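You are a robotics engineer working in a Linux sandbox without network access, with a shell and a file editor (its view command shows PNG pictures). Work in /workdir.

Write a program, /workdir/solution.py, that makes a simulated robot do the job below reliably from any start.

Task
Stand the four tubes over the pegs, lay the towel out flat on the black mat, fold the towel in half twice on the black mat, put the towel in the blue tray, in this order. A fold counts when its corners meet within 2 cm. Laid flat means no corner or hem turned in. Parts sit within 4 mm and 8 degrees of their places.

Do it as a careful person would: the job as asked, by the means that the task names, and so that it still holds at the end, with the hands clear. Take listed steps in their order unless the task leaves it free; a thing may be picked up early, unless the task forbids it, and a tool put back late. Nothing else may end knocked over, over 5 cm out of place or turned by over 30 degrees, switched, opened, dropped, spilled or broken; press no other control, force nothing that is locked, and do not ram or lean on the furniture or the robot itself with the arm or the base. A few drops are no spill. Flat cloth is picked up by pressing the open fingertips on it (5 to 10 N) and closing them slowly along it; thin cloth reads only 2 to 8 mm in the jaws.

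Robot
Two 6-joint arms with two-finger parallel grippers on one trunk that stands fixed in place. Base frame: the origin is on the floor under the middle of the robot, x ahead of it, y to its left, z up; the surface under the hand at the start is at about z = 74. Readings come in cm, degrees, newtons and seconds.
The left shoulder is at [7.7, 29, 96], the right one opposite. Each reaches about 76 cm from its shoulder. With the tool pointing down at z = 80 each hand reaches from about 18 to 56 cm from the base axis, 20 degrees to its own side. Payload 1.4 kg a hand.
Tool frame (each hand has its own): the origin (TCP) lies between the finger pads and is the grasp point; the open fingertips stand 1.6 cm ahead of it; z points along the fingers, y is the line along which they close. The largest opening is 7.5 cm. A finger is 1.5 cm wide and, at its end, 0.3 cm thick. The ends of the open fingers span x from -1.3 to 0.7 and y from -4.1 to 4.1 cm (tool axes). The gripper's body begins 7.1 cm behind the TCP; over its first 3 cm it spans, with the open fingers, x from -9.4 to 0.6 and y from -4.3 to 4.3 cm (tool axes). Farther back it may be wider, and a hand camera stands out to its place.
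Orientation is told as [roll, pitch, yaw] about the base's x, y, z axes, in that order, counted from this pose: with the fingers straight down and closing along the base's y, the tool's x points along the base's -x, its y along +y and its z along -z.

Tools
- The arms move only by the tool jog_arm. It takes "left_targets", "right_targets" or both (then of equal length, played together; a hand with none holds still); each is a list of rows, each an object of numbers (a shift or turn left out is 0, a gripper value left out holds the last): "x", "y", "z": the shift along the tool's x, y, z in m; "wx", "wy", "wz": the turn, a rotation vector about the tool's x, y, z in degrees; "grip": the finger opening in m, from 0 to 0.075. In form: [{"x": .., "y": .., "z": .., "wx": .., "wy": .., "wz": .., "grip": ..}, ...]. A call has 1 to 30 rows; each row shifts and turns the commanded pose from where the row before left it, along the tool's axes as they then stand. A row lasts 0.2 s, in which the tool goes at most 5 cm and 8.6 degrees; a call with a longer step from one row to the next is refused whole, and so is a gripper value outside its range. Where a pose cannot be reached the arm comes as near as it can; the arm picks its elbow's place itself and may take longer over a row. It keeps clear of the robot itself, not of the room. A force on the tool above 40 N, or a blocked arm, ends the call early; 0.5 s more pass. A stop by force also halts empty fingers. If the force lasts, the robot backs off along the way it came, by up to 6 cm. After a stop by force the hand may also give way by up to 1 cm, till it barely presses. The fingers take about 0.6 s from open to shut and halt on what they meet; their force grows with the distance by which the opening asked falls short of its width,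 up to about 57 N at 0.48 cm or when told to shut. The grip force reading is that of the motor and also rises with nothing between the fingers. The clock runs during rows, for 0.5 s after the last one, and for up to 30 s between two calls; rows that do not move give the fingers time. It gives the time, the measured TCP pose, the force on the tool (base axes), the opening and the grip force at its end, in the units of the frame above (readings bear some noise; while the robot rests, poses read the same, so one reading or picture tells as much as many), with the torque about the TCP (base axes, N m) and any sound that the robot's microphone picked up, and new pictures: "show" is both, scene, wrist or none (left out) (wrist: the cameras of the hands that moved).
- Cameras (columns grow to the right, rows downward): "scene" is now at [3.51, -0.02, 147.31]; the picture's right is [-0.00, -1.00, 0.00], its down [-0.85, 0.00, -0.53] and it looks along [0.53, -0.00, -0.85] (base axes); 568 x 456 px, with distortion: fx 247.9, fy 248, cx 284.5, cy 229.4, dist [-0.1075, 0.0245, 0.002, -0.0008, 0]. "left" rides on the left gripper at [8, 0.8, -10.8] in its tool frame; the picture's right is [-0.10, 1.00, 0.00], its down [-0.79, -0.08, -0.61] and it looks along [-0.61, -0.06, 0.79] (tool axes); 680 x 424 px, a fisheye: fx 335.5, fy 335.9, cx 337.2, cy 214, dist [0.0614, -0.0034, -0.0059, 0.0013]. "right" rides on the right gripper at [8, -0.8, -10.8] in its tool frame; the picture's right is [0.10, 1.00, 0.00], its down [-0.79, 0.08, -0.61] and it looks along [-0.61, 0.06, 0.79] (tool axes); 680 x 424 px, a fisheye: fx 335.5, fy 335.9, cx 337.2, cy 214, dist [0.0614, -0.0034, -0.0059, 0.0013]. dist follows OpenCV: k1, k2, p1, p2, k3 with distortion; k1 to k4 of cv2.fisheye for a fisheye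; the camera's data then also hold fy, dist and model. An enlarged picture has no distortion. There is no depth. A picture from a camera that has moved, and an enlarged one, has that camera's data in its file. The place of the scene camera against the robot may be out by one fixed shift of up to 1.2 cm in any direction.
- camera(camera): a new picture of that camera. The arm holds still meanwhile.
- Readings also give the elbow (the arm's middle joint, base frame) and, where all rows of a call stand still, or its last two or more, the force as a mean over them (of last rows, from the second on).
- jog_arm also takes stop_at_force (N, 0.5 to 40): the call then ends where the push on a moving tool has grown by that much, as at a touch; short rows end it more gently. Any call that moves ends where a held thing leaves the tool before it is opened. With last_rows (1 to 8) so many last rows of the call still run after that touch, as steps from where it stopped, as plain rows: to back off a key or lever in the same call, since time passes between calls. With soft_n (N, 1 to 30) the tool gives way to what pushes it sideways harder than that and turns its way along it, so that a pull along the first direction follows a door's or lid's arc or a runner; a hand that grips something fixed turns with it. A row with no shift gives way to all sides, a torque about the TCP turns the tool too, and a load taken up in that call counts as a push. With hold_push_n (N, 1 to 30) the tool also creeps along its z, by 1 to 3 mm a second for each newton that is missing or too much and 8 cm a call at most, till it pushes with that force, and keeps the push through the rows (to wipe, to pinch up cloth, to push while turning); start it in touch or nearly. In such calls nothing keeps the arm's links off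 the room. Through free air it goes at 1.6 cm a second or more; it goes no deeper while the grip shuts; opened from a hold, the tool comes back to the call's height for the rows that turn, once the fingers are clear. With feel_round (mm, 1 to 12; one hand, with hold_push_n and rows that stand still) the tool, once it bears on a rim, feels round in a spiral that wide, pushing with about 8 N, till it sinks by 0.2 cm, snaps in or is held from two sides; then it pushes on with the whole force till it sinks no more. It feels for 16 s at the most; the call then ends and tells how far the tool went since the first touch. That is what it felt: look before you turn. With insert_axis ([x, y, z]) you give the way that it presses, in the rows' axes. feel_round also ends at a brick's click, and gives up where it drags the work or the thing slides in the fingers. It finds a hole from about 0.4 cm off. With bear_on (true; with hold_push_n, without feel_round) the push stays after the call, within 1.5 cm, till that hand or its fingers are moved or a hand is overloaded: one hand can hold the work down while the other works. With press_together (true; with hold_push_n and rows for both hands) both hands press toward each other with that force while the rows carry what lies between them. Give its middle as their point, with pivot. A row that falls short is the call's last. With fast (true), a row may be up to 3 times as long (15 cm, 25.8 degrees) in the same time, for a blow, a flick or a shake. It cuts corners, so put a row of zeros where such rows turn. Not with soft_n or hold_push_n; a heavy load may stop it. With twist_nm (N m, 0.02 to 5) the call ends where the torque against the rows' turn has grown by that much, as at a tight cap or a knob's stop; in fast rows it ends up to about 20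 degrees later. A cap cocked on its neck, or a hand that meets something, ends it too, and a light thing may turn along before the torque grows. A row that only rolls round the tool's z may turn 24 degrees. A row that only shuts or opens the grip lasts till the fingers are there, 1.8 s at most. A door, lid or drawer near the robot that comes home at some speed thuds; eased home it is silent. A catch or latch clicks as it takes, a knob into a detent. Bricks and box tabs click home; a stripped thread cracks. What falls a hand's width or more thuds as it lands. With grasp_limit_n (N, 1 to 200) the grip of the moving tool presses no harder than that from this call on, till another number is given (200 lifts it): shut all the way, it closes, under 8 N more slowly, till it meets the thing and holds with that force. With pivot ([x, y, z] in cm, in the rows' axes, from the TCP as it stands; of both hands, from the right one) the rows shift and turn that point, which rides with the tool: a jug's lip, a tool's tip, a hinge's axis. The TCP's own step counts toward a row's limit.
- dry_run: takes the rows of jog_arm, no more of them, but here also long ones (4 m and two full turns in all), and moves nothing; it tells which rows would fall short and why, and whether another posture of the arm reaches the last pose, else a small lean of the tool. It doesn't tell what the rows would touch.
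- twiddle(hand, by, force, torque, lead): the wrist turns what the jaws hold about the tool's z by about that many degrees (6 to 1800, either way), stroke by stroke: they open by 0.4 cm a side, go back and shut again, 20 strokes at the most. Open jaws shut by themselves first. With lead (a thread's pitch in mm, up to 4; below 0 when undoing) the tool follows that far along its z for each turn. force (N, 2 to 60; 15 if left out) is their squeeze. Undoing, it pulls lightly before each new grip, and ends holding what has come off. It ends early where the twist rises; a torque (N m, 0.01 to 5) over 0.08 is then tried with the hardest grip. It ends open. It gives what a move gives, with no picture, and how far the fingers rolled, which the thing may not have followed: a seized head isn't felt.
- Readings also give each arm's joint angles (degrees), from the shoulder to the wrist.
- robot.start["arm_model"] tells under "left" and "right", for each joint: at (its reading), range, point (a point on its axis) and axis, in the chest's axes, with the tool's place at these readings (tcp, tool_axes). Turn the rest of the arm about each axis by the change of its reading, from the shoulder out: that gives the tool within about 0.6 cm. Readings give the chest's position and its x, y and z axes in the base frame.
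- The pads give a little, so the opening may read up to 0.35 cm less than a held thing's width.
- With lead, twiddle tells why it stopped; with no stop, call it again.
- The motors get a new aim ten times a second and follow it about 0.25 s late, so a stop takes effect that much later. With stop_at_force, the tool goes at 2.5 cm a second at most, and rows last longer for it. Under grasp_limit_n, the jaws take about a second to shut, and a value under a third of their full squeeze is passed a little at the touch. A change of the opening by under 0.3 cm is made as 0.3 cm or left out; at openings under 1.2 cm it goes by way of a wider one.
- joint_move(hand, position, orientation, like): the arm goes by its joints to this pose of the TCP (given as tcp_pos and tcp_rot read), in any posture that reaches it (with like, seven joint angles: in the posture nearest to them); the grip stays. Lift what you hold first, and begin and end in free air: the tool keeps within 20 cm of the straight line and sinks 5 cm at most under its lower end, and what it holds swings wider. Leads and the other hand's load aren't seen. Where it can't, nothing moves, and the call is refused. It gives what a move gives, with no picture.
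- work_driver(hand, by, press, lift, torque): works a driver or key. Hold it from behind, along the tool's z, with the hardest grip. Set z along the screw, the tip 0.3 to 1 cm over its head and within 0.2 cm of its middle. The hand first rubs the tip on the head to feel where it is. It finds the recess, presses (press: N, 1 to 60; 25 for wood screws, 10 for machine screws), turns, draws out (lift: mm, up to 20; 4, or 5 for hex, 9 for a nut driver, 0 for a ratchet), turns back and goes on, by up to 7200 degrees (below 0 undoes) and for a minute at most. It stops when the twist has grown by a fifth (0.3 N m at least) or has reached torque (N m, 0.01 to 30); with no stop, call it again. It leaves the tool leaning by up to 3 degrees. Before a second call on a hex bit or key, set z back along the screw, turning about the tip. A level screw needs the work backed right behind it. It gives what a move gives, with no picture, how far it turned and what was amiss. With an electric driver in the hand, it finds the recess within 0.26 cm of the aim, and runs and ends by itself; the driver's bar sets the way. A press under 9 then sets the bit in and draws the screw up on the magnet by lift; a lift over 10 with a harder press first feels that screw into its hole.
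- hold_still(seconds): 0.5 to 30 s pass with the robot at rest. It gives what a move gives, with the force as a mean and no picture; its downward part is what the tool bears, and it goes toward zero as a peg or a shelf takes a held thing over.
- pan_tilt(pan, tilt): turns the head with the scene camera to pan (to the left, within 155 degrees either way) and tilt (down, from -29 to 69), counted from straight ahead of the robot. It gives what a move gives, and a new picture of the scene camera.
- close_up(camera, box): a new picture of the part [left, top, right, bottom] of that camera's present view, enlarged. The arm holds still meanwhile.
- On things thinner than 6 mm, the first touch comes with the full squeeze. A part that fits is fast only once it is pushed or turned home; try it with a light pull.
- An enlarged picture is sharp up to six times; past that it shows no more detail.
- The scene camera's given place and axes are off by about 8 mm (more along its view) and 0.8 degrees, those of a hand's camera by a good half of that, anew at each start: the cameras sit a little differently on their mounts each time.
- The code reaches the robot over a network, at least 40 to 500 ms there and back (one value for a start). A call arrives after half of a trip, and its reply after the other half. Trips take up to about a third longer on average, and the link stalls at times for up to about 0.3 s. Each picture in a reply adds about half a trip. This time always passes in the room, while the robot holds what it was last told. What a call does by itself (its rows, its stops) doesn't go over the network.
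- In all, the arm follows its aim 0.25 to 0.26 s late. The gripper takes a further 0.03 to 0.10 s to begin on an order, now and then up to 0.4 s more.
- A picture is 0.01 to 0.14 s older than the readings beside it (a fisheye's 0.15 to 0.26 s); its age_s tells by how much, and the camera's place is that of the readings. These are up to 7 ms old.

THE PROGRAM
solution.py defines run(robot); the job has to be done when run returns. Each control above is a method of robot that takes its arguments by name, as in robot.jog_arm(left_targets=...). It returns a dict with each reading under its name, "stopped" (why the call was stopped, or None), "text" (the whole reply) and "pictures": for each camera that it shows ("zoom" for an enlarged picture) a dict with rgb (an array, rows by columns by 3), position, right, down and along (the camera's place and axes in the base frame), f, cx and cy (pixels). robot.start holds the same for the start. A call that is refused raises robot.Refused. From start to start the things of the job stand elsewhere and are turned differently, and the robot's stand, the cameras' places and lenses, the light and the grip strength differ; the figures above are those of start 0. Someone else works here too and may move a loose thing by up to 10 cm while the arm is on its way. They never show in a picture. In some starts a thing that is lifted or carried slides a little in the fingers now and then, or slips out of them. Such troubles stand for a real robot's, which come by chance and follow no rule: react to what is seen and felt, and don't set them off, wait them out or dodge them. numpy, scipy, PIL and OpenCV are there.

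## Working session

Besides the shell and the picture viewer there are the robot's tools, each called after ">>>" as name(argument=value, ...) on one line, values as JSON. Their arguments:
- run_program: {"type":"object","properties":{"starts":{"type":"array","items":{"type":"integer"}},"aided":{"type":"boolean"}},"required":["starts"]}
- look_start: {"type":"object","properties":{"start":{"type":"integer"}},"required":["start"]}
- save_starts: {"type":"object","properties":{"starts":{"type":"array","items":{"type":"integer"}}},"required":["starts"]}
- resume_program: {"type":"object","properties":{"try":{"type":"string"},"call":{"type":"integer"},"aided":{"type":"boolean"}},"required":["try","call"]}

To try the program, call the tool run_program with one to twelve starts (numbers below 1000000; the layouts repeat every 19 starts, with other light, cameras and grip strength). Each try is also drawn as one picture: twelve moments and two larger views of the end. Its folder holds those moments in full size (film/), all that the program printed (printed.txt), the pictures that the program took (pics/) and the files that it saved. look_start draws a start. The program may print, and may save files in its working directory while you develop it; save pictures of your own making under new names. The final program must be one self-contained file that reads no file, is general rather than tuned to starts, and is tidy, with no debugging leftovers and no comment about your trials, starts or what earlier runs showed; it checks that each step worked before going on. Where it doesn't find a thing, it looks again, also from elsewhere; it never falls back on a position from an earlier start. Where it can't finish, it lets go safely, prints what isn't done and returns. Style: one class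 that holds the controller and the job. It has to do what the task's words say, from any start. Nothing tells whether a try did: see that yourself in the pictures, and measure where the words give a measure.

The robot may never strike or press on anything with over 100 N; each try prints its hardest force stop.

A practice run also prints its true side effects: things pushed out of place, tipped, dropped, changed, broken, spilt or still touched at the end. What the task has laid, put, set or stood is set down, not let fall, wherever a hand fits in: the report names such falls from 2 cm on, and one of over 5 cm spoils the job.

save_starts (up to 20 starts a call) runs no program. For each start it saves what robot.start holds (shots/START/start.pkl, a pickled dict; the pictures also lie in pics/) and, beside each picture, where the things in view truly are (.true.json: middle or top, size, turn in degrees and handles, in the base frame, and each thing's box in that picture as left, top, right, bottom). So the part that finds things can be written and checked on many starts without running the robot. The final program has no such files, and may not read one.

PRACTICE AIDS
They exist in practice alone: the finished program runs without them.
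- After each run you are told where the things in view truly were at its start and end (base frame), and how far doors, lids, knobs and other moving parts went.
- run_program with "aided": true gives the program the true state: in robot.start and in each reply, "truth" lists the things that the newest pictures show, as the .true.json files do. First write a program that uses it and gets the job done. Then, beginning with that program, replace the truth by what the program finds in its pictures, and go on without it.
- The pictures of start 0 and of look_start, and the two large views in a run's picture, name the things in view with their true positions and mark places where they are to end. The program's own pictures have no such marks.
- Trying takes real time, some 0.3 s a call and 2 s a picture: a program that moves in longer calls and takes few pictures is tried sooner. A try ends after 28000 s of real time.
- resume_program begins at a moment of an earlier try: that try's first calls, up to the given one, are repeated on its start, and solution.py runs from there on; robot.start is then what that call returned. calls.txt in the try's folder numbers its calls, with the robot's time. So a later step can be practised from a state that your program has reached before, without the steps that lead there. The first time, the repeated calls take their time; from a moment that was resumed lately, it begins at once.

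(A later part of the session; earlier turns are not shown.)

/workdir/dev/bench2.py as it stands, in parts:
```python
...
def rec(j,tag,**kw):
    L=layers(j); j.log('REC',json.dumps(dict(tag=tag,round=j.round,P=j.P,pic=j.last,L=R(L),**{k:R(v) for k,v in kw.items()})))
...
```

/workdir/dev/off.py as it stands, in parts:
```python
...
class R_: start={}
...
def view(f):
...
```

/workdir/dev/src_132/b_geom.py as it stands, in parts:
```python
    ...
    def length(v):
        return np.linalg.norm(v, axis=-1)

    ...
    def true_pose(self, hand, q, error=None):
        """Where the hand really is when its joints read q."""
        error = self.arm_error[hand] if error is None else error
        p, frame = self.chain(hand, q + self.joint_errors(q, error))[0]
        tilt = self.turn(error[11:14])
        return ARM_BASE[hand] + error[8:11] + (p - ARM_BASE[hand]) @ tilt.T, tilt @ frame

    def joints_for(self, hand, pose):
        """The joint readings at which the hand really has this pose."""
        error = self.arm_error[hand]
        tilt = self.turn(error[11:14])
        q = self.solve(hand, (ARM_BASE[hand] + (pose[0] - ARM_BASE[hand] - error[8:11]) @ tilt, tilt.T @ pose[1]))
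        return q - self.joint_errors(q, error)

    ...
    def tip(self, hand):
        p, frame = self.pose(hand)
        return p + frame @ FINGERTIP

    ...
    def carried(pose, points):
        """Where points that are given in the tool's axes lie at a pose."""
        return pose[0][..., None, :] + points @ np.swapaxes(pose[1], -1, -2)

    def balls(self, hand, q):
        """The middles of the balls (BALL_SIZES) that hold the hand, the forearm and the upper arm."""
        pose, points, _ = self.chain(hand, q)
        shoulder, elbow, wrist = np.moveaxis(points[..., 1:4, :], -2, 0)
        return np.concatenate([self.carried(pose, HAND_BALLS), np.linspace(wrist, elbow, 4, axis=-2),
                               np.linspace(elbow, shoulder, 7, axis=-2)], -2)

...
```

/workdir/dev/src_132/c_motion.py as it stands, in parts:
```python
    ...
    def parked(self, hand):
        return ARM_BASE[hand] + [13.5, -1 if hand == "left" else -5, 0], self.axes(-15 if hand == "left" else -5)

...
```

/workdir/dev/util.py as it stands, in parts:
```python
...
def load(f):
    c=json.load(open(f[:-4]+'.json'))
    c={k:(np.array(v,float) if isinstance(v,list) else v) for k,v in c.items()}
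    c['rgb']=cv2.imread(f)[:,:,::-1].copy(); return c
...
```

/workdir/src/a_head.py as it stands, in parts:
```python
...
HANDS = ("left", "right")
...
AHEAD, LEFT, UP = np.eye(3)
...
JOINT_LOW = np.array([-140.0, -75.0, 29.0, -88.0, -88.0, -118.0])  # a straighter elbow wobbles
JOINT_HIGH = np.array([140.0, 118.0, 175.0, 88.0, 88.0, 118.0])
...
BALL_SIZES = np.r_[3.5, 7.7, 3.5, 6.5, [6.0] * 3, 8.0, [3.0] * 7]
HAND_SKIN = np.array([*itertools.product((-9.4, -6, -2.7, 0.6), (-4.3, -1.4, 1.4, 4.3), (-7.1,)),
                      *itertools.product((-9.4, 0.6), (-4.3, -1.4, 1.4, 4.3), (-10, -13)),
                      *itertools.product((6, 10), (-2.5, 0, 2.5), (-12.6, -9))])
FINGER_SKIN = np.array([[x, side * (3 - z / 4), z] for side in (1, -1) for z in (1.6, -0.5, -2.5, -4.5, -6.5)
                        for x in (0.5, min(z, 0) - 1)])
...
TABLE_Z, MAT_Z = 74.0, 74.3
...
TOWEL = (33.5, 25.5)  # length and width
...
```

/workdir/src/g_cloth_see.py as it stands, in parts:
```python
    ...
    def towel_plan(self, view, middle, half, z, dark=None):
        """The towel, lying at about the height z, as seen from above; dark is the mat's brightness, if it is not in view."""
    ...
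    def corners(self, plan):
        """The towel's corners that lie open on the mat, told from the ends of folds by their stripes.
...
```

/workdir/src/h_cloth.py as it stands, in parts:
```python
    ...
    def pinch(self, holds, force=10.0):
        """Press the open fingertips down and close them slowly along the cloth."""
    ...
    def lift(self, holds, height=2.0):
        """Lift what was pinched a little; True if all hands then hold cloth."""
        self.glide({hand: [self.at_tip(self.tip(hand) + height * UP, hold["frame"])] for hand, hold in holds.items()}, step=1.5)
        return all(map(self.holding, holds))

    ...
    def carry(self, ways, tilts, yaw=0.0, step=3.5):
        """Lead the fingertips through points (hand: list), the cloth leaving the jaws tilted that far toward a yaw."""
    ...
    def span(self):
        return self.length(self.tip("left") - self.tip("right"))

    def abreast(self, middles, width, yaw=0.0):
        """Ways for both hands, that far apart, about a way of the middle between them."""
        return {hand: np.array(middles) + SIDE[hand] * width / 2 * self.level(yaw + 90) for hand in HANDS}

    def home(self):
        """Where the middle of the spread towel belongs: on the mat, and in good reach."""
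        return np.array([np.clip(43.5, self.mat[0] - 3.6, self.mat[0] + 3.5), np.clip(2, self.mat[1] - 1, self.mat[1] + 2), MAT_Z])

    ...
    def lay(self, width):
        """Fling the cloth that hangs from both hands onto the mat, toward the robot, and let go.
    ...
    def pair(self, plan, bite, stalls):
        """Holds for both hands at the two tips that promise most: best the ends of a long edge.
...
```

```bash
cd /workdir; ls runs/141_start146 runs/141_start146/film | head -60; awk -F'[][ ]' '$2>=236 && $2<=275' runs/141_start146/log.txt | cut -c1-260; echo; awk -F'[][ ]' '$2>=236 && $2<=400' runs/141_start149/log.txt | cut -c1-260
```

```text
runs/141_start146:
calls.txt
film
film.png
log.txt
pics
printed.txt
solution.py
state_cal.pkl
state_flat0.pkl
state_flat1.pkl
state_fold10.pkl
state_fold11.pkl
state_fold20.pkl
state_fold21.pkl
state_tray0.pkl
state_tray1.pkl
state_tubes.pkl
v

runs/141_start146/film:
00_0s.png
01_44s.png
02_81s.png
03_131s.png
04_213s.png
05_338s.png
06_467s.png
07_641s.png
08_791s.png
09_963s.png
10_1130s.png
11_1304s.png
[236 t=351.9 rt=515] MARK hung 37.6835767636314
[246 t=370.5 rt=540] shot v/0246_scene_z see [[44.3, -2.4, 75.0], [32.5, 22.1, 76.5], [52.6, 8.1, 74.4], [31.9, -15.7, 75.5]] 0.62 [27.19 24.56 31.55 18.26]
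[246 t=370.5 rt=540] corners 489 [([52.9, 7.9], np.float64(0.7), np.float64(0.3)), ([33.7, -12.9], np.float64(2.0), np.float64(-1.1)), ([33.1, 24.1], np.float64(2.4), np.float64(1.1))]
[246 t=370.5 rt=540] DRIFT 0.0
[252 t=382.4 rt=553] ODD jog_arm {'stopped': 'stopped in row 7 (right hand): the held thing left the tool; the commanded pose is now the measured one', 'stopped in row 7 (right hand)': 'the held thing left the tool; the commanded pose is now the measured one'}
[256 t=386.8 rt=562] PINCH True room 8.1 at [33.74 22.92 74.3 ] left tip [33.02 22.13 76.43] err [ 0.13 -0.11  0.14] z [-0.01 -0.02 -1.  ] x [-0.75  0.67 -0.01] F [ 5.6 -0.1 -2.5] w 0.15 g 46.9
[256 t=386.8 rt=562] PINCH True room 1.9 at [51.69  7.8  74.3 ] right tip [50.84  7.76 75.96] err [-0.35 -0.13 -0.81] z [-0.03  0.64 -0.77] x [-0.02 -0.77 -0.64] F [12.2  5.8 -3.7] w 0.15 g 41.8
[260 t=396.1 rt=579] MARK hung 24.206946620462432
[270 t=418.2 rt=611] shot v/0270_scene_z see [[58.4, 23.0, 74.7], [28.3, 8.0, 74.4], [39.5, -14.5, 74.6], [68.9, 0.2, 75.0]] 1.0 [33.68 25.09 32.92 25.06]
[270 t=418.2 rt=611] corners 850 [([58.3, 23.0], np.float64(0.6), np.float64(0.0)), ([28.5, 8.3], np.float64(0.8), np.float64(0.1)), ([39.7, -14.7], np.float64(0.9), np.float64(0.1))]
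[270 t=418.2 rt=611] DRIFT 0.0

[244 t=360.8 rt=658] shot v/0244_scene_z see [[61.1, -7.5, 74.7], [47.1, 12.5, 74.4], [28.0, 6.4, 74.4], [37.3, -13.8, 75.6]] 0.79 [24.44 20.06 22.29 24.63]
[244 t=360.8 rt=658] corners 675 [([61.2, -7.6], np.float64(0.6), np.float64(-0.1)), ([37.4, -14.6], np.float64(0.8), np.float64(0.2))]
[244 t=360.8 rt=658] DRIFT 0.0
[251 t=379.7 rt=693] PINCH True room 7.0 at [51.91 15.68 74.3 ] left tip [50.46 15.35 75.65] err [-0.07 -0.24 -0.53] z [-0.03 -0.01 -1.  ] x [-0.02  1.   -0.01] F [12.8 -4.8 -2.8] w 0.19 g 21.3
[251 t=379.7 rt=693] PINCH True room 2.9 at [59.77 -7.37 74.3 ] right tip [58.87 -6.97 75.67] err [-0.45 -0.   -0.59] z [ 0.41  0.28 -0.87] x [-0.76 -0.43 -0.49] F [10.   4.3 -3.5] w 0.2 g 12.4
[255 t=389.1 rt=716] MARK hung 25.24561144285663
[265 t=412.6 rt=752] shot v/0265_scene_z see [[35.4, -15.3, 75.0], [25.0, 14.7, 75.6], [48.3, 23.5, 74.4], [57.7, -8.1, 74.1]] 0.97 [31.69 24.89 32.93 23.43]
[265 t=412.6 rt=752] corners 834 [([58.4, -8.5], np.float64(0.7), np.float64(0.3)), ([48.5, 23.8], np.float64(0.8), np.float64(0.3)), ([25.0, 14.5], np.float64(1.1), np.float64(0.2)), ([36.6, -16.1], np.float64(1.5), np.float64(0.6))]
[265 t=412.6 rt=752] DRIFT 0.0
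[274 t=433.1 rt=781] PINCH True room 8.9 at [48.35 22.41 74.3 ] left tip [46.42 21.59 75.92] err [-0.34 -0.4  -0.18] z [-0.04 -0.03 -1.  ] x [-0.32  0.95 -0.01] F [ 9.2 -1.3 -2.7] w 0.19 g 49.7
[274 t=433.1 rt=781] PINCH True room 1.9 at [57.29 -8.06 74.3 ] right tip [55.41 -7.07 75.63] err [-0.73 -0.02 -0.77] z [ 0.22  0.25 -0.94] x [-0.71 -0.62 -0.33] F [ 8.2  2.7 -2.5] w 0.26 g 6.9
[278 t=441.7 rt=802] MARK hung 31.335513593964276
[288 t=462.0 rt=828] shot v/0288_scene_z see [[54.4, -14.2, 75.1], [54.5, 18.8, 74.4], [29.4, 20.0, 74.9], [30.1, -11.9, 75.1]] 1.0 [33.01 25.16 31.9  24.46]
[288 t=462.0 rt=828] corners 864 [([54.7, -14.3], np.float64(0.5), np.float64(-0.2)), ([55.1, 18.7], np.float64(1.0), np.float64(0.5)), ([29.6, 20.5], np.float64(1.0), np.float64(0.3)), ([28.6, -13.1], np.float64(1.6), np.float64(1.0))]
[309 t=488.9 rt=855] shot v/0309_scene_z see [[54.4, -14.2, 75.1], [54.5, 18.8, 74.4], [29.4, 20.0, 74.9], [29.1, -12.7, 75.5]] 1.0 [33.01 25.16 32.72 25.38]
[309 t=488.9 rt=855] corners 865 [([54.7, -14.5], np.float64(0.5), np.float64(-0.0)), ([29.6, 20.4], np.float64(0.8), np.float64(0.2)), ([55.1, 18.7], np.float64(1.0), np.float64(0.5)), ([28.4, -13.1], np.float64(1.1), np.float64(0.8))]
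[309 t=488.9 rt=855] DRIFT 0.16
[318 t=509.2 rt=880] PINCH False room 4.7 at [54.41 17.46 74.3 ] left tip [53.51 18.52 75.91] err [ 0.06  0.37 -0.23] z [-0.02  0.02 -1.  ] x [0.06 1.   0.02] F [12.8 -6.4 -3.1] w 0.02 g 49.8
[318 t=509.2 rt=880] PINCH False room 1.7 at [ 54.01 -13.16  74.3 ] right tip [ 52.1  -12.7   75.97] err [-0.3   0.31 -0.41] z [-0.03  0.2  -0.98] x [-0.06 -0.98 -0.2 ] F [13.5  3.7 -2. ] w 0.24 g 20.7
[324 t=521.5 rt=893] shot v/0324_scene_z see [[54.0, -13.8, 74.4], [54.0, 19.2, 74.5], [29.3, 19.5, 74.7], [30.9, -13.4, 75.5]] 0.97 [33.01 24.71 33.02 23.14]
[324 t=521.5 rt=893] corners 843 [([29.4, 20.0], np.float64(0.7), np.float64(0.2)), ([54.6, 19.1], np.float64(0.9), np.float64(0.4)), ([30.5, -14.0], np.float64(1.1), np.float64(0.7)), ([55.5, -14.0], np.float64(1.1), np.float64(0.3))]
[346 t=549.4 rt=922] shot v/0346_scene_z see [[54.0, -13.8, 74.4], [54.0, 19.2, 74.5], [29.3, 19.5, 74.7], [30.8, -13.4, 75.4]] 0.97 [33.01 24.71 33.02 23.24]
[346 t=549.4 rt=922] corners 843 [([29.4, 20.0], np.float64(0.7), np.float64(0.2)), ([54.6, 19.1], np.float64(0.9), np.float64(0.3)), ([30.4, -14.0], np.float64(1.0), np.float64(0.6)), ([55.5, -14.0], np.float64(1.1), np.float64(0.3))]
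[346 t=549.4 rt=922] REC {"tag": "flat", "round": 0, "P": {"bias": 0.1, "short": [2.1, 2.9], "targets": [-0.7, 0.4], "extra": 3.4}, "pic": "v/0346_scene_z", "L": [[30.79, -13.44, 75.4], [54.0, -13.85, 74.4], [54.04, 19.16, 74.5], [29.33, 19.54, 74.7]], "F": [[
[346 t=549.4 rt=922] SAVED flat0
[361 t=570.1 rt=962] PINCH True room 6.0 at [53.83 17.72 74.3 ] left tip [52.83 18.54 75.93] err [-0.04  0.3   0.33] z [-0.02  0.01 -1.  ] x [0.02 1.   0.01] F [-4.4 -0.1 -3.3] w 0.14 g 49.8
[361 t=570.1 rt=962] PINCH True room 1.0 at [ 54.81 -12.49  74.3 ] right tip [ 53.6  -12.79  75.4 ] err [-0.08 -0.1  -0.3 ] z [-0.02 -0.   -1.  ] x [ 0.01  1.   -0.01] F [-0.9  0.5 -3.6] w 1.92 g 49.9
[362 t=570.1 rt=963] shot v/0362_scene_z fold1 [[54.3, -14.0, 75.1], [52.6, 19.0, 76.9], [29.3, 19.5, 74.7], [30.9, -13.5, 75.4]] 0.96 [33.17 23.42 33.12 23.42]
[362 t=570.1 rt=963] corners 837 [([29.4, 20.0], np.float64(0.7), np.float64(0.2)), ([30.5, -14.1], np.float64(1.0), np.float64(0.7)), ([52.8, 19.3], np.float64(2.9), np.float64(0.2)), ([55.4, -12.4], np.float64(3.0), np.float64(-0.1))]
[362 t=570.1 rt=963] REC {"tag": "base", "round": 0, "P": {"bias": 0.1, "short": [2.1, 2.9], "targets": [-0.7, 0.4], "extra": 3.4}, "pic": "v/0362_scene_z", "L": [[30.89, -13.54, 75.4], [54.3, -14.04, 75.1], [52.64, 19.03, 76.9], [29.33, 19.54, 74.7]], "near":
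[364 t=573.3 rt=976] shot v/0364_scene_z fold1 [[54.9, -8.5, 74.6], [41.4, 19.5, 84.1], [29.3, 19.5, 74.7], [31.0, -13.5, 75.4]] 0.73 [32.56 15.32 33.13 24.45]
[364 t=573.3 rt=976] corners 630 [([55.1, -8.5], np.float64(0.5), np.float64(-0.0)), ([29.4, 19.9], np.float64(0.7), np.float64(0.1)), ([30.5, -14.1], np.float64(1.0), np.float64(0.7)), ([43.6, 20.2], np.float64(1.5), np.float64(0.1)), ([48.5, 11.1], np.float6
[364 t=573.3 rt=976] REC {"tag": "base", "round": 0, "P": {"bias": 0.1, "short": [2.1, 2.9], "targets": [-0.7, 0.4], "extra": 3.4}, "pic": "v/0364_scene_z", "L": [[30.99, -13.54, 75.4], [54.91, -8.53, 74.6], [41.43, 19.54, 84.1], [29.33, 19.54, 74.7]], "near":
[391 t=611.2 rt=1084] shot v/0391_scene_z fold1 [[49.7, -5.0, 74.7], [29.3, 19.4, 74.9], [29.3, 19.6, 74.5], [31.1, -13.4, 75.5]] 0.57 [31.86  0.45 33.14 20.49]
[391 t=611.2 rt=1084] corners 483 [([49.9, -4.9], np.float64(0.8), np.float64(0.1)), ([29.4, 20.0], np.float64(1.0), np.float64(0.2)), ([44.4, -12.5], np.float64(1.0), np.float64(0.0)), ([30.6, -13.8], np.float64(1.1), np.float64(0.7))]
[391 t=611.2 rt=1084] REC {"tag": "fold1", "round": 0, "P": {"bias": 0.1, "short": [2.1, 2.9], "targets": [-0.7, 0.4], "extra": 3.4}, "pic": "v/0391_scene_z", "L": [[31.09, -13.44, 75.5], [49.75, -5.02, 74.7], [29.33, 19.44, 74.9], [29.33, 19.64, 74.5]], "TL":
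[391 t=611.2 rt=1084] BAD fold1
[392 t=611.2 rt=1085] shot v/0392_scene_z see [[49.7, -5.0, 74.7], [29.3, 19.4, 74.9], [29.3, 19.6, 74.5], [31.1, -13.4, 75.5]] 0.57 [31.86  0.45 33.14 20.49]
[392 t=611.2 rt=1085] corners 483 [([49.9, -4.9], np.float64(0.8), np.float64(0.1)), ([29.4, 20.0], np.float64(1.0), np.float64(0.2)), ([30.6, -14.0], np.float64(1.1), np.float64(0.7)), ([44.5, -12.7], np.float64(1.3), np.float64(0.2))]
[392 t=611.2 rt=1085] DRIFT 0.16
[399 t=623.6 rt=1098] ODD jog_arm {'stopped': 'stopped in row 8 (left hand): the held thing left the tool; the commanded pose is now the measured one', 'stopped in row 8 (left hand)': 'the held thing left the tool; the commanded pose is now the measured one'}
```

```bash
cd /workdir; cat dev/mont.py | head -30; python3 dev/mont.py 2>/dev/null | head -2; ls runs/141_start149/v | sed -n '1,400p' | grep png | tr '\n' ' '; python3 - <<'E'
import pickle,glob
for s,ns in ((146,(246,270)),(149,(244,265,288,309,324,346,362,364,391))):
    for n in ns:
        d=pickle.load(open(glob.glob(f'/workdir/runs/141_start{s}/v/{n:04d}_scene_z.pkl')[0],'rb'))
        print(s,n,[(t['name'][:5],t.get('top') or t.get('middle')) for t in d['truth'] if t['name'] in('peg drainer','rinsed tube','black mat')])
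E
```

```text
import sys,cv2,numpy as np,os
# usage: mont.py out cols width files...
def mont(out,cols,w,files,label=True):
    ims=[]
    for f in files:
        im=cv2.imread(f) if isinstance(f,str) else f
        im=cv2.resize(im,(w,int(im.shape[0]*w/im.shape[1])),interpolation=cv2.INTER_AREA if w<im.shape[1] else cv2.INTER_CUBIC)
        if label and isinstance(f,str):
            parts=f.split('/'); t=(parts[1].replace('_start',':')+' ' if parts[0]=='runs' else '')+parts[-1][:-4]
            cv2.putText(im,t,(3,13),0,0.42,(0,0,0),3);cv2.putText(im,t,(3,13),0,0.42,(0,255,255),1)
        ims.append(im)
    rows=[]
    for i in range(0,len(ims),cols):
        r=ims[i:i+cols];h=max(x.shape[0] for x in r)
        row=np.zeros((h,w*cols,3),np.uint8)
        for j,x in enumerate(r): row[:x.shape[0],j*w:(j+1)*w]=x
        rows.append(row)
    cv2.imwrite(out,np.vstack(rows))
if __name__=='__main__':
    mont(sys.argv[1],int(sys.argv[2]),int(sys.argv[3]),sys.argv[4:])
0005_scene.png 0006_scene_z.png 0009_left.png 0012_left.png 0015_left.png 0018_left.png 0021_left.png 0024_left.png 0027_left.png 0030_left.png 0034_right.png 0037_right.png 0040_right.png 0043_right.png 0046_right.png 0049_right.png 0052_right.png 0055_right.png 0057_scene.png 0060_scene_z.png 0063_right.png 0064_right_z.png 0075_right.png 0076_right_z.png 0078_right.png 0079_right_z.png 0086_right.png 0087_right_z.png 0091_scene_z.png 0094_right.png 0095_right_z.png 0105_right.png 0106_right_z.png 0108_right.png 0109_right_z.png 0112_right.png 0113_right_z.png 0117_scene_z.png 0120_right.png 0121_right_z.png 0130_right.png 0131_right_z.png 0135_right.png 0136_right_z.png 0142_right.png 0143_right_z.png 0147_scene_z.png 0150_right.png 0151_right_z.png 0161_right.png 0162_right_z.png 0166_right.png 0167_right_z.png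 0173_right.png 0174_right_z.png 0178_scene_z.png 0180_scene_z.png 0181_scene_z.png 0183_left.png 0198_scene_z.png 0221_scene_z.png 0244_scene_z.png 0265_scene_z.png 0288_scene_z.png 0309_scene_z.png 0324_scene_z.png 0346_scene_z.png 0362_scene_z.png 0364_scene_z.png 0391_scene_z.png 0392_scene_z.png 0418_scene_z.png 0441_scene_z.png 0467_scene_z.png 0490_scene_z.png 0523_scene_z.png 0543_scene_z.png 0558_scene_z.png 0560_scene_z.png 0584_scene_z.png 0606_scene_z.png 0624_scene_z.png 0641_scene_z.png 0642_scene_z.png 0643_scene.png 0656_left.png 0665_left.png 0667_scene_z.png 146 246 [('peg d', None), ('rinse', None), ('rinse', None), ('rinse', None), ('rinse', None), ('black', [43.0, 3.5, 74.3])]
146 270 [('peg d', None), ('rinse', None), ('rinse', None), ('rinse', None), ('rinse', None), ('black', [43.0, 3.5, 74.3])]
149 244 [('peg d', None), ('rinse', None), ('rinse', None), ('rinse', None), ('rinse', None), ('black', [38.0, 3.5, 74.3])]
149 265 [('peg d', None), ('rinse', None), ('rinse', None), ('rinse', None), ('rinse', None), ('black', [38.0, 3.5, 74.3])]
149 288 [('peg d', None), ('rinse', None), ('rinse', None), ('rinse', None), ('rinse', None), ('black', [38.0, 3.5, 74.3])]
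149 309 [('peg d', None), ('rinse', None), ('rinse', None), ('rinse', None), ('rinse', None), ('black', [38.0, 3.5, 74.3])]
149 324 [('peg d', None), ('rinse', None), ('rinse', None), ('rinse', None), ('rinse', None), ('black', [38.0, 3.5, 74.3])]
149 346 [('peg d', None), ('rinse', None), ('rinse', None), ('rinse', None), ('rinse', None), ('black', [38.0, 3.5, 74.3])]
149 362 [('peg d', None), ('rinse', None), ('rinse', None), ('rinse', None), ('rinse', None), ('black', [38.0, 3.5, 74.3])]
149 364 [('peg d', None), ('rinse', None), ('rinse', None), ('rinse', None), ('rinse', None), ('black', [38.0, 3.5, 74.3])]
149 391 [('peg d', None), ('rinse', None), ('rinse', None), ('rinse', None), ('rinse', None), ('black', [38.0, 3.5, 74.3])]
```

```bash
cd /workdir; python3 - <<'E'
import pickle,glob
for s,ns in ((146,(246,270)),(149,(244,265,288,309,324,346,362,364,391))):
    for n in ns:
        d=pickle.load(open(glob.glob(f'/workdir/runs/141_start{s}/v/{n:04d}_scene_z.pkl')[0],'rb'))
        print(s,n,[(t['name'][:3],{k:v for k,v in t.items() if k in('bottom','centre','center','turn','foot','position','tilt')}) for t in d['truth'] if t['name'] in('peg drainer','rinsed tube')])
print([t for t in d['truth'] if t['name'] in('peg drainer','rinsed tube')][:2])
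E
python3 dev/mont.py pics/m.png 3 520 runs/141_start146/v/0{246,270}_scene_z.png runs/141_start149/v/0{244,265,288,324,346,362,364}_scene_z.png; sed -n '255,272p' runs/141_start146/calls.txt | cut -c1-150
```

```text
146 246 [('peg', {'centre': [50.7, -27.8, 76.5], 'tilt': 0}), ('rin', {'centre': [50.9, -23.5, 78.7], 'tilt': 0}), ('rin', {'centre': [55.1, -27.7, 78.7], 'tilt': 0}), ('rin', {'centre': [50.9, -32.0, 78.7], 'tilt': 0}), ('rin', {'centre': [46.6, -27.9, 78.7], 'tilt': 0})]
146 270 [('peg', {'centre': [43.9, -27.8, 76.5], 'tilt': 0}), ('rin', {'centre': [44.4, -23.6, 78.7], 'tilt': 0}), ('rin', {'centre': [48.2, -28.1, 78.7], 'tilt': 0}), ('rin', {'centre': [43.6, -32.1, 78.7], 'tilt': 0}), ('rin', {'centre': [39.9, -27.4, 78.7], 'tilt': 0})]
149 244 [('peg', {'centre': [50.9, -25.7, 76.5], 'tilt': 0}), ('rin', {'centre': [47.9, -22.7, 78.7], 'tilt': 0}), ('rin', {'centre': [47.7, -28.7, 78.7], 'tilt': 0}), ('rin', {'centre': [53.9, -28.8, 78.7], 'tilt': 0}), ('rin', {'centre': [53.9, -22.8, 78.7], 'tilt': 0})]
149 265 [('peg', {'centre': [55.9, -24.9, 76.5], 'tilt': 0}), ('rin', {'centre': [54.0, -21.2, 78.7], 'tilt': 0}), ('rin', {'centre': [51.9, -26.6, 78.7], 'tilt': 0}), ('rin', {'centre': [57.6, -28.7, 78.7], 'tilt': 0}), ('rin', {'centre': [59.5, -23.1, 78.7], 'tilt': 0})]
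149 288 [('peg', {'centre': [55.9, -24.9, 76.5], 'tilt': 0}), ('rin', {'centre': [54.0, -21.2, 78.7], 'tilt': 0}), ('rin', {'centre': [51.9, -26.6, 78.7], 'tilt': 0}), ('rin', {'centre': [57.6, -28.7, 78.7], 'tilt': 0}), ('rin', {'centre': [59.5, -23.1, 78.7], 'tilt': 0})]
149 309 [('peg', {'centre': [55.9, -24.9, 76.5], 'tilt': 0}), ('rin', {'centre': [54.0, -21.2, 78.7], 'tilt': 0}), ('rin', {'centre': [51.9, -26.6, 78.7], 'tilt': 0}), ('rin', {'centre': [57.6, -28.7, 78.7], 'tilt': 0}), ('rin', {'centre': [59.5, -23.1, 78.7], 'tilt': 0})]
149 324 [('peg', {'centre': [55.9, -24.9, 76.5], 'tilt': 0}), ('rin', {'centre': [54.0, -21.2, 78.7], 'tilt': 0}), ('rin', {'centre': [51.9, -26.6, 78.7], 'tilt': 0}), ('rin', {'centre': [57.6, -28.7, 78.7], 'tilt': 0}), ('rin', {'centre': [59.5, -23.1, 78.7], 'tilt': 0})]
149 346 [('peg', {'centre': [55.9, -24.9, 76.5], 'tilt': 0}), ('rin', {'centre': [54.0, -21.2, 78.7], 'tilt': 0}), ('rin', {'centre': [51.9, -26.6, 78.7], 'tilt': 0}), ('rin', {'centre': [57.6, -28.7, 78.7], 'tilt': 0}), ('rin', {'centre': [59.5, -23.1, 78.7], 'tilt': 0})]
149 362 [('peg', {'centre': [55.5, -24.8, 76.5], 'tilt': 0}), ('rin', {'centre': [53.2, -21.1, 79.7], 'tilt': 4}), ('rin', {'centre': [51.6, -26.7, 78.7], 'tilt': 0}), ('rin', {'centre': [57.4, -28.5, 78.7], 'tilt': 0}), ('rin', {'centre': [59.1, -22.9, 78.7], 'tilt': 0})]
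149 364 [('peg', {'centre': [55.0, -24.6, 76.5], 'tilt': 0}), ('rin', {'centre': [42.3, -21.1, 86.4], 'tilt': 9}), ('rin', {'centre': [51.3, -26.8, 78.7], 'tilt': 0}), ('rin', {'centre': [57.2, -28.2, 78.7], 'tilt': 0}), ('rin', {'centre': [58.6, -22.6, 78.7], 'tilt': 0})]
149 391 [('peg', {'centre': [55.0, -24.6, 76.5], 'tilt': 0}), ('rin', {'centre': [33.4, -21.4, 77.3], 'tilt': 0}), ('rin', {'centre': [51.3, -26.8, 78.7], 'tilt': 0}), ('rin', {'centre': [57.2, -28.2, 78.7], 'tilt': 0}), ('rin', {'centre': [58.6, -22.6, 78.7], 'tilt': 0})]
[{'name': 'peg drainer', 'centre': [55.0, -24.6, 76.5], 'size': [11.5, 11.5, 5.0], 'yaw': 77.0, 'tilt': 0, 'foot_top_z': [74.0, 79.0]}, {'name': 'rinsed tube', 'centre': [33.4, -21.4, 77.3], 'size': [2.7, 2.7, 6.5], 'yaw': 137.0, 'tilt': 0, 'foot_top_z': [74.0, 80.5]}]
255 385.5 s jog_arm
256 386.8 s jog_arm
257 391.6 s jog_arm
258 393.0 s jog_arm
259 394.4 s jog_arm
260 396.1 s jog_arm
261 398.5 s jog_arm
262 399.7 s hold_still
263 402.5 s jog_arm
264 404.3 s jog_arm
265 405.5 s jog_arm
266 410.3 s jog_arm
267 411.8 s jog_arm
268 414.4 s jog_arm
269 418.2 s jog_arm
270 418.5 s close_up
271 422.6 s jog_arm
272 423.9 s jog_arm
```

View /workdir/pics/m.png

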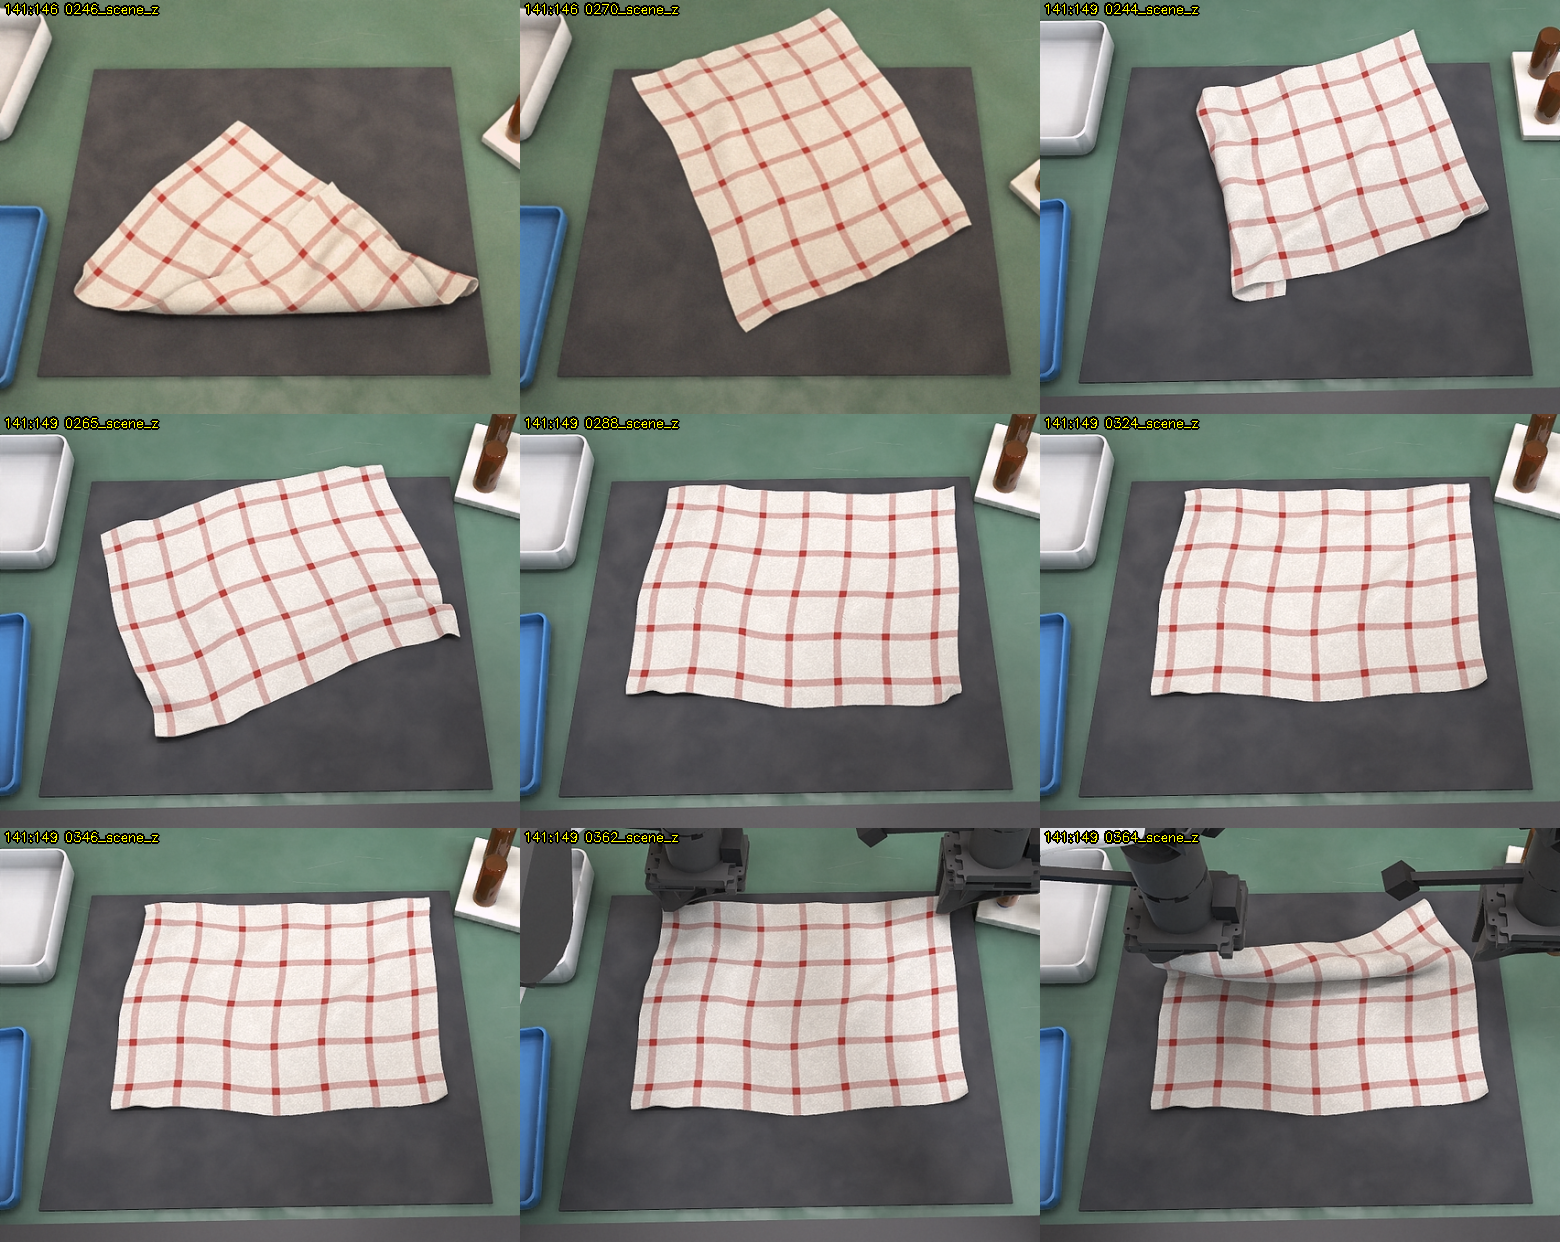

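```bash
cd /workdir; cat dev/off.py; cat runs/141_start146/printed.txt | head; ls runs/141_start146/pics | head -5; sed -n '244,266p' runs/141_start149/calls.txt | cut -c1-150
```

```text
import sys,glob,json,os,pickle; sys.path.insert(0,'/workdir/dev'); os.chdir('/workdir')
from mont import mont
exec(''.join(open(f).read() for f in sorted(glob.glob('src/*.py'))))
np.set_printoptions(precision=2, suppress=True, linewidth=200)
class R_: start={}
def job(run=None,name='cal'):
    j=Job(R_())
    if run: j.__dict__.update(pickle.load(open(f'runs/{run}/state_{name}.pkl','rb')))
    return j
def view(f):
    f=f[:-4] if f.endswith(('.png','.pkl')) else f
    v=pickle.load(open(f+'.pkl','rb')); v['rgb']=cv2.imread(f+'.png')[:,:,::-1].copy(); v['name']=f
    if 'gain' not in v:
        o=sorted(glob.glob(os.path.dirname(f)+'/*_'+v['camera']+'.png'))
        if o:
            w=pickle.load(open(o[0][:-4]+'.pkl','rb')); w['rgb']=cv2.imread(o[0])[:,:,::-1]; v['gain']=GREY/job().own_grey(w)
        else: v['gain']=GREY/np.median(v['rgb'][v['rgb'].max(-1)<110],0)
    v['rgb']=(v['rgb']*v['gain']).astype(np.float32); return v
def truth(i):
    d={}
    for c in ['scene','left','right']:
        for o in json.load(open(f'/workdir/shots/{i%19}/pics/000_{c}.true.json'))['things']:
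            o=dict(o);o.pop('box',None); d[json.dumps(o)]=o
    T={}
    for o in d.values(): T.setdefault(o['name'],[]).append(o)
    return T
def bgr(v): return np.clip(v['rgb'][:,:,::-1],0,255).astype(np.uint8).copy()
def draw_plan(plan,corners=(),true=None,text=''):
    im=bgr(plan)[::-1,::-1].copy(); H,W=im.shape[:2]; P=lambda p: ip((W-1-(p[1]-plan['grid'][0,0,1])/CELL,H-1-(p[0]-plan['grid'][0,0,0])/CELL))
    cv2.drawContours(im,cv2.findContours(plan['cloth'][::-1,::-1].astype(np.uint8),cv2.RETR_LIST,cv2.CHAIN_APPROX_NONE)[0],-1,(0,160,0),1)
    for p in ([] if true is None else true): cv2.circle(im,P(p),4,(255,0,0),1)
    for c in corners:
        cv2.line(im,P(c['tip']),P(c['tip']+5*c['edges'][0]),(0,255,255),2); cv2.line(im,P(c['tip']),P(c['tip']+2.5*c['edges'][1]),(255,255,0),2)
        cv2.putText(im,f"{c['doubt']:.1f}/{c['missing']:.1f}",tuple(np.add(P(c['tip']),(-30,-6)).tolist()),0,0.5,(255,0,255),1)
    cv2.putText(im,text,(3,14),0,0.5,(0,255,255),1); return im
def ip(p): return tuple(int(round(float(x))) for x in p)
while spreading the towel: stopped in row 4 (left hand): the held thing left the tool; the commanded pose is now the measured one
000_left.json
000_left.png
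000_right.json
000_right.png
000_scene.json
244 360.9 s close_up
245 364.9 s jog_arm
246 366.2 s jog_arm
247 367.0 s jog_arm
248 368.4 s jog_arm
249 369.6 s jog_arm
250 378.3 s jog_arm
251 379.7 s jog_arm
252 385.0 s jog_arm
253 386.3 s jog_arm
254 387.6 s jog_arm
255 389.1 s jog_arm
256 391.6 s jog_arm
257 392.8 s hold_still
258 395.6 s jog_arm
259 397.4 s jog_arm
260 398.4 s jog_arm
261 403.2 s jog_arm
262 404.6 s jog_arm
263 407.4 s jog_arm
264 412.6 s jog_arm
265 412.7 s close_up
266 416.5 s jog_arm
```

```bash
cd /workdir; cat > dev/fake.py <<'E'
from off import *
import inspect
class Fake(Job):
    def __init__(s,run,name):
        super().__init__(R_()); s.__dict__.update(pickle.load(open(f'runs/{run}/state_{name}.pkl','rb'))); s.rec=[]; s.W=33
    def joints(s,h): return s.goal[h]
    def call(s,*a,**k): return {}
    def mark(s,*a,**k): pass
    def holding(s,h): return h in s.tabs
    def follow(s,paths,grips=None,fast=False,forces=None):
        who='/'.join(f.function for f in inspect.stack()[1:5][::-1])
        for h,p in paths.items():
            p=np.clip([s.goal[h],*p],JOINT_LOW+1,JOINT_HIGH-1); q=np.concatenate([np.linspace(a,b,8) for a,b in zip(p[:-1],p[1:])])
            s.rec.append((who,h,q)); s.goal[h]=s.sent[h]=p[-1]
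    def send(s,*a,**k): pass
    def hang(s):
        top=np.array([52,s.home()[1],MAT_Z+TOWEL[0]+4]); width=np.clip(s.span()-3,17,27)
        s.carry({hand:[s.tip(hand)+14*UP,way[0]] for hand,way in s.abreast([top],width).items()},(0,20)); s.carry(s.abreast([top],s.W),20); return s.W
    def clear(s,h,q):
        pose=s.true_pose(h,q); skin=np.concatenate([s.carried(pose,HAND_SKIN),s.carried(pose,FINGER_SKIN)],-2); balls=s.balls(h,q)
        a=np.min([np.maximum(s.length(skin[...,:2]-[x,y])-r,skin[...,2]-top).min(-1) for x,y,r,top in s.obstacles],0)
        b=np.min([(np.hypot(np.maximum(s.length(balls[...,:2]-[x,y])-r,0),np.maximum(balls[...,2]-top,0))-BALL_SIZES)[...,3:].min(-1) for x,y,r,top in s.obstacles],0)
        return a,b
    def report(s,lim=6):
        for who,h,q in s.rec:
            if h!='right': continue
            a,b=s.clear(h,q); i=a.argmin(); p,F=s.true_pose(h,q[i])
            if min(a.min(),b.min())<lim: print(f'  {who:50s} skin {a.min():.1f} arm {b.min():.1f} at',p,'z',F[:,2],'x',F[:,0],i/len(q))
if __name__=='__main__':
  for no,n,W in ((146,246,24.2),(149,244,25.2)):
    j=Fake(f'141_start{no}','tubes'); j.W=W; j.P={}
    for h in HANDS: j.goal[h]=j.sent[h]=j.joints_for(h,j.parked(h))
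    v=view(f'runs/141_start{no}/v/{n:04d}_scene_z.png'); middle, half = j.mat[:2] + [3, 0], j.mat[3:] + [6, 2.5]
    plan=j.towel_plan(v,middle,half,MAT_Z+0.3); plan['corners']=j.corners(plan)
    print(no,np.array(j.obstacles).round(1).tolist())
    holds=j.pair(plan,1.3,0); print({h:(x['tip'],x['frame'][:,2]) for h,x in holds.items()})
    j.pinch(holds); j.lift(holds); j.lay(j.hang()-0.3); j.report(12)
E
cd dev; python3 fake.py
```

```text
146 [[50.2, -22.7, 1.3, 82.0], [46.0, -27.2, 1.3, 82.0], [50.4, -31.4, 1.3, 82.0], [54.6, -27.0, 1.3, 82.0]]
{'left': (array([51.51,  7.34, 74.3 ]), array([-0.02,  0.02, -1.  ])), 'right': (array([ 34.19, -11.62,  74.3 ]), array([ 0.1 ,  0.15, -0.98]))}
  <module>/pinch/press/sweep                         skin 8.0 arm 18.1 at [ 33.35 -20.98  87.03] z [ 0.09  0.08 -0.99] x [-0.84 -0.53 -0.12] 0.703125
  hang/carry/lead_tips/glide                         skin 11.8 arm 15.8 at [ 34.17 -11.82  86.21] z [ 0.02  0.14 -0.99] x [-0.29 -0.95 -0.14] 0.25
  lay/carry/lead_tips/glide                          skin 4.4 arm 16.0 at [ 40.01 -12.28  79.16] z [ 0.38  0.31 -0.87] x [ 0.47 -0.88 -0.11] 0.9791666666666666
  lay/carry/lead_tips/glide                          skin 4.1 arm 15.8 at [ 39.27 -12.62  78.22] z [ 0.44  0.34 -0.83] x [ 0.48 -0.87 -0.1 ] 0.375
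  lay/let_go/lead_tips/glide                         skin 5.0 arm 15.6 at [ 38.24 -13.11  77.04] z [ 0.51  0.37 -0.78] x [ 0.49 -0.87 -0.1 ] 0.0
  let_go/shed/lead_tips/glide                        skin 6.1 arm 17.4 at [ 36.15 -16.25  80.11] z [ 0.48  0.35 -0.81] x [ 0.48 -0.87 -0.09] 0.09375
  let_go/shed/park/sweep                             skin 8.7 arm 24.5 at [ 35.09 -21.6   91.8 ] z [ 0.16  0.06 -0.98] x [ 0.12 -0.99 -0.04] 0.14583333333333334
149 [[48.6, -21.9, 1.3, 82.0], [48.5, -28.0, 1.3, 82.0], [54.7, -27.9, 1.3, 82.0], [54.7, -21.9, 1.3, 82.0]]
{'left': (array([51.91, 15.68, 74.3 ]), array([-0.03, -0.  , -1.  ])), 'right': (array([59.77, -7.37, 74.3 ]), array([ 0.42,  0.28, -0.87]))}
  <module>/pinch/press/sweep                         skin 3.2 arm 12.2 at [58.85 -8.79 82.31] z [ 0.41  0.27 -0.87] x [-0.76 -0.43 -0.49] 0.9642857142857143
  <module>/pinch/press/glide                         skin 2.9 arm 8.4 at [59.11 -7.81 77.09] z [ 0.42  0.28 -0.87] x [-0.75 -0.43 -0.5 ] 0.9375
  <module>/pinch/press/glide                         skin 2.9 arm 7.3 at [59.11 -7.81 77.09] z [ 0.42  0.28 -0.87] x [-0.75 -0.43 -0.5 ] 0.0
  <module>/pinch/press                               skin 2.9 arm 7.3 at [59.11 -7.81 75.69] z [ 0.42  0.28 -0.87] x [-0.75 -0.43 -0.5 ] 0.0
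  <module>/lift/glide                                skin 2.9 arm 7.3 at [59.11 -7.81 75.69] z [ 0.42  0.28 -0.87] x [-0.75 -0.43 -0.5 ] 0.0
  hang/carry/lead_tips/glide                         skin -0.4 arm 7.8 at [59.62 -8.7  87.71] z [ 0.21  0.94 -0.27] x [ 0.01 -0.28 -0.96] 0.4934210526315789
  lay/carry/lead_tips/glide                          skin 0.0 arm 7.5 at [ 45.15 -11.43  81.29] z [ 0.11  0.77 -0.62] x [ 0.58 -0.56 -0.59] 0.9166666666666666
  lay/carry/lead_tips/glide                          skin 2.1 arm 10.3 at [ 40.18 -13.51  78.39] z [ 0.22  0.75 -0.63] x [ 0.56 -0.62 -0.54] 0.16666666666666666
  lay/let_go/lead_tips/glide                         skin 2.1 arm 10.9 at [ 38.94 -14.1   76.81] z [ 0.2   0.75 -0.63] x [ 0.7  -0.56 -0.45] 0.0
  let_go/shed/lead_tips/glide                        skin 3.4 arm 13.6 at [ 36.75 -17.14  80.96] z [ 0.17  0.64 -0.75] x [ 0.68 -0.63 -0.38] 0.17857142857142858
  let_go/shed/park/sweep                             skin 8.8 arm 23.4 at [ 36.01 -20.54  92.01] z [ 0.  0. -1.] x [ 0.4  -0.92  0.  ] 0.10714285714285714
```

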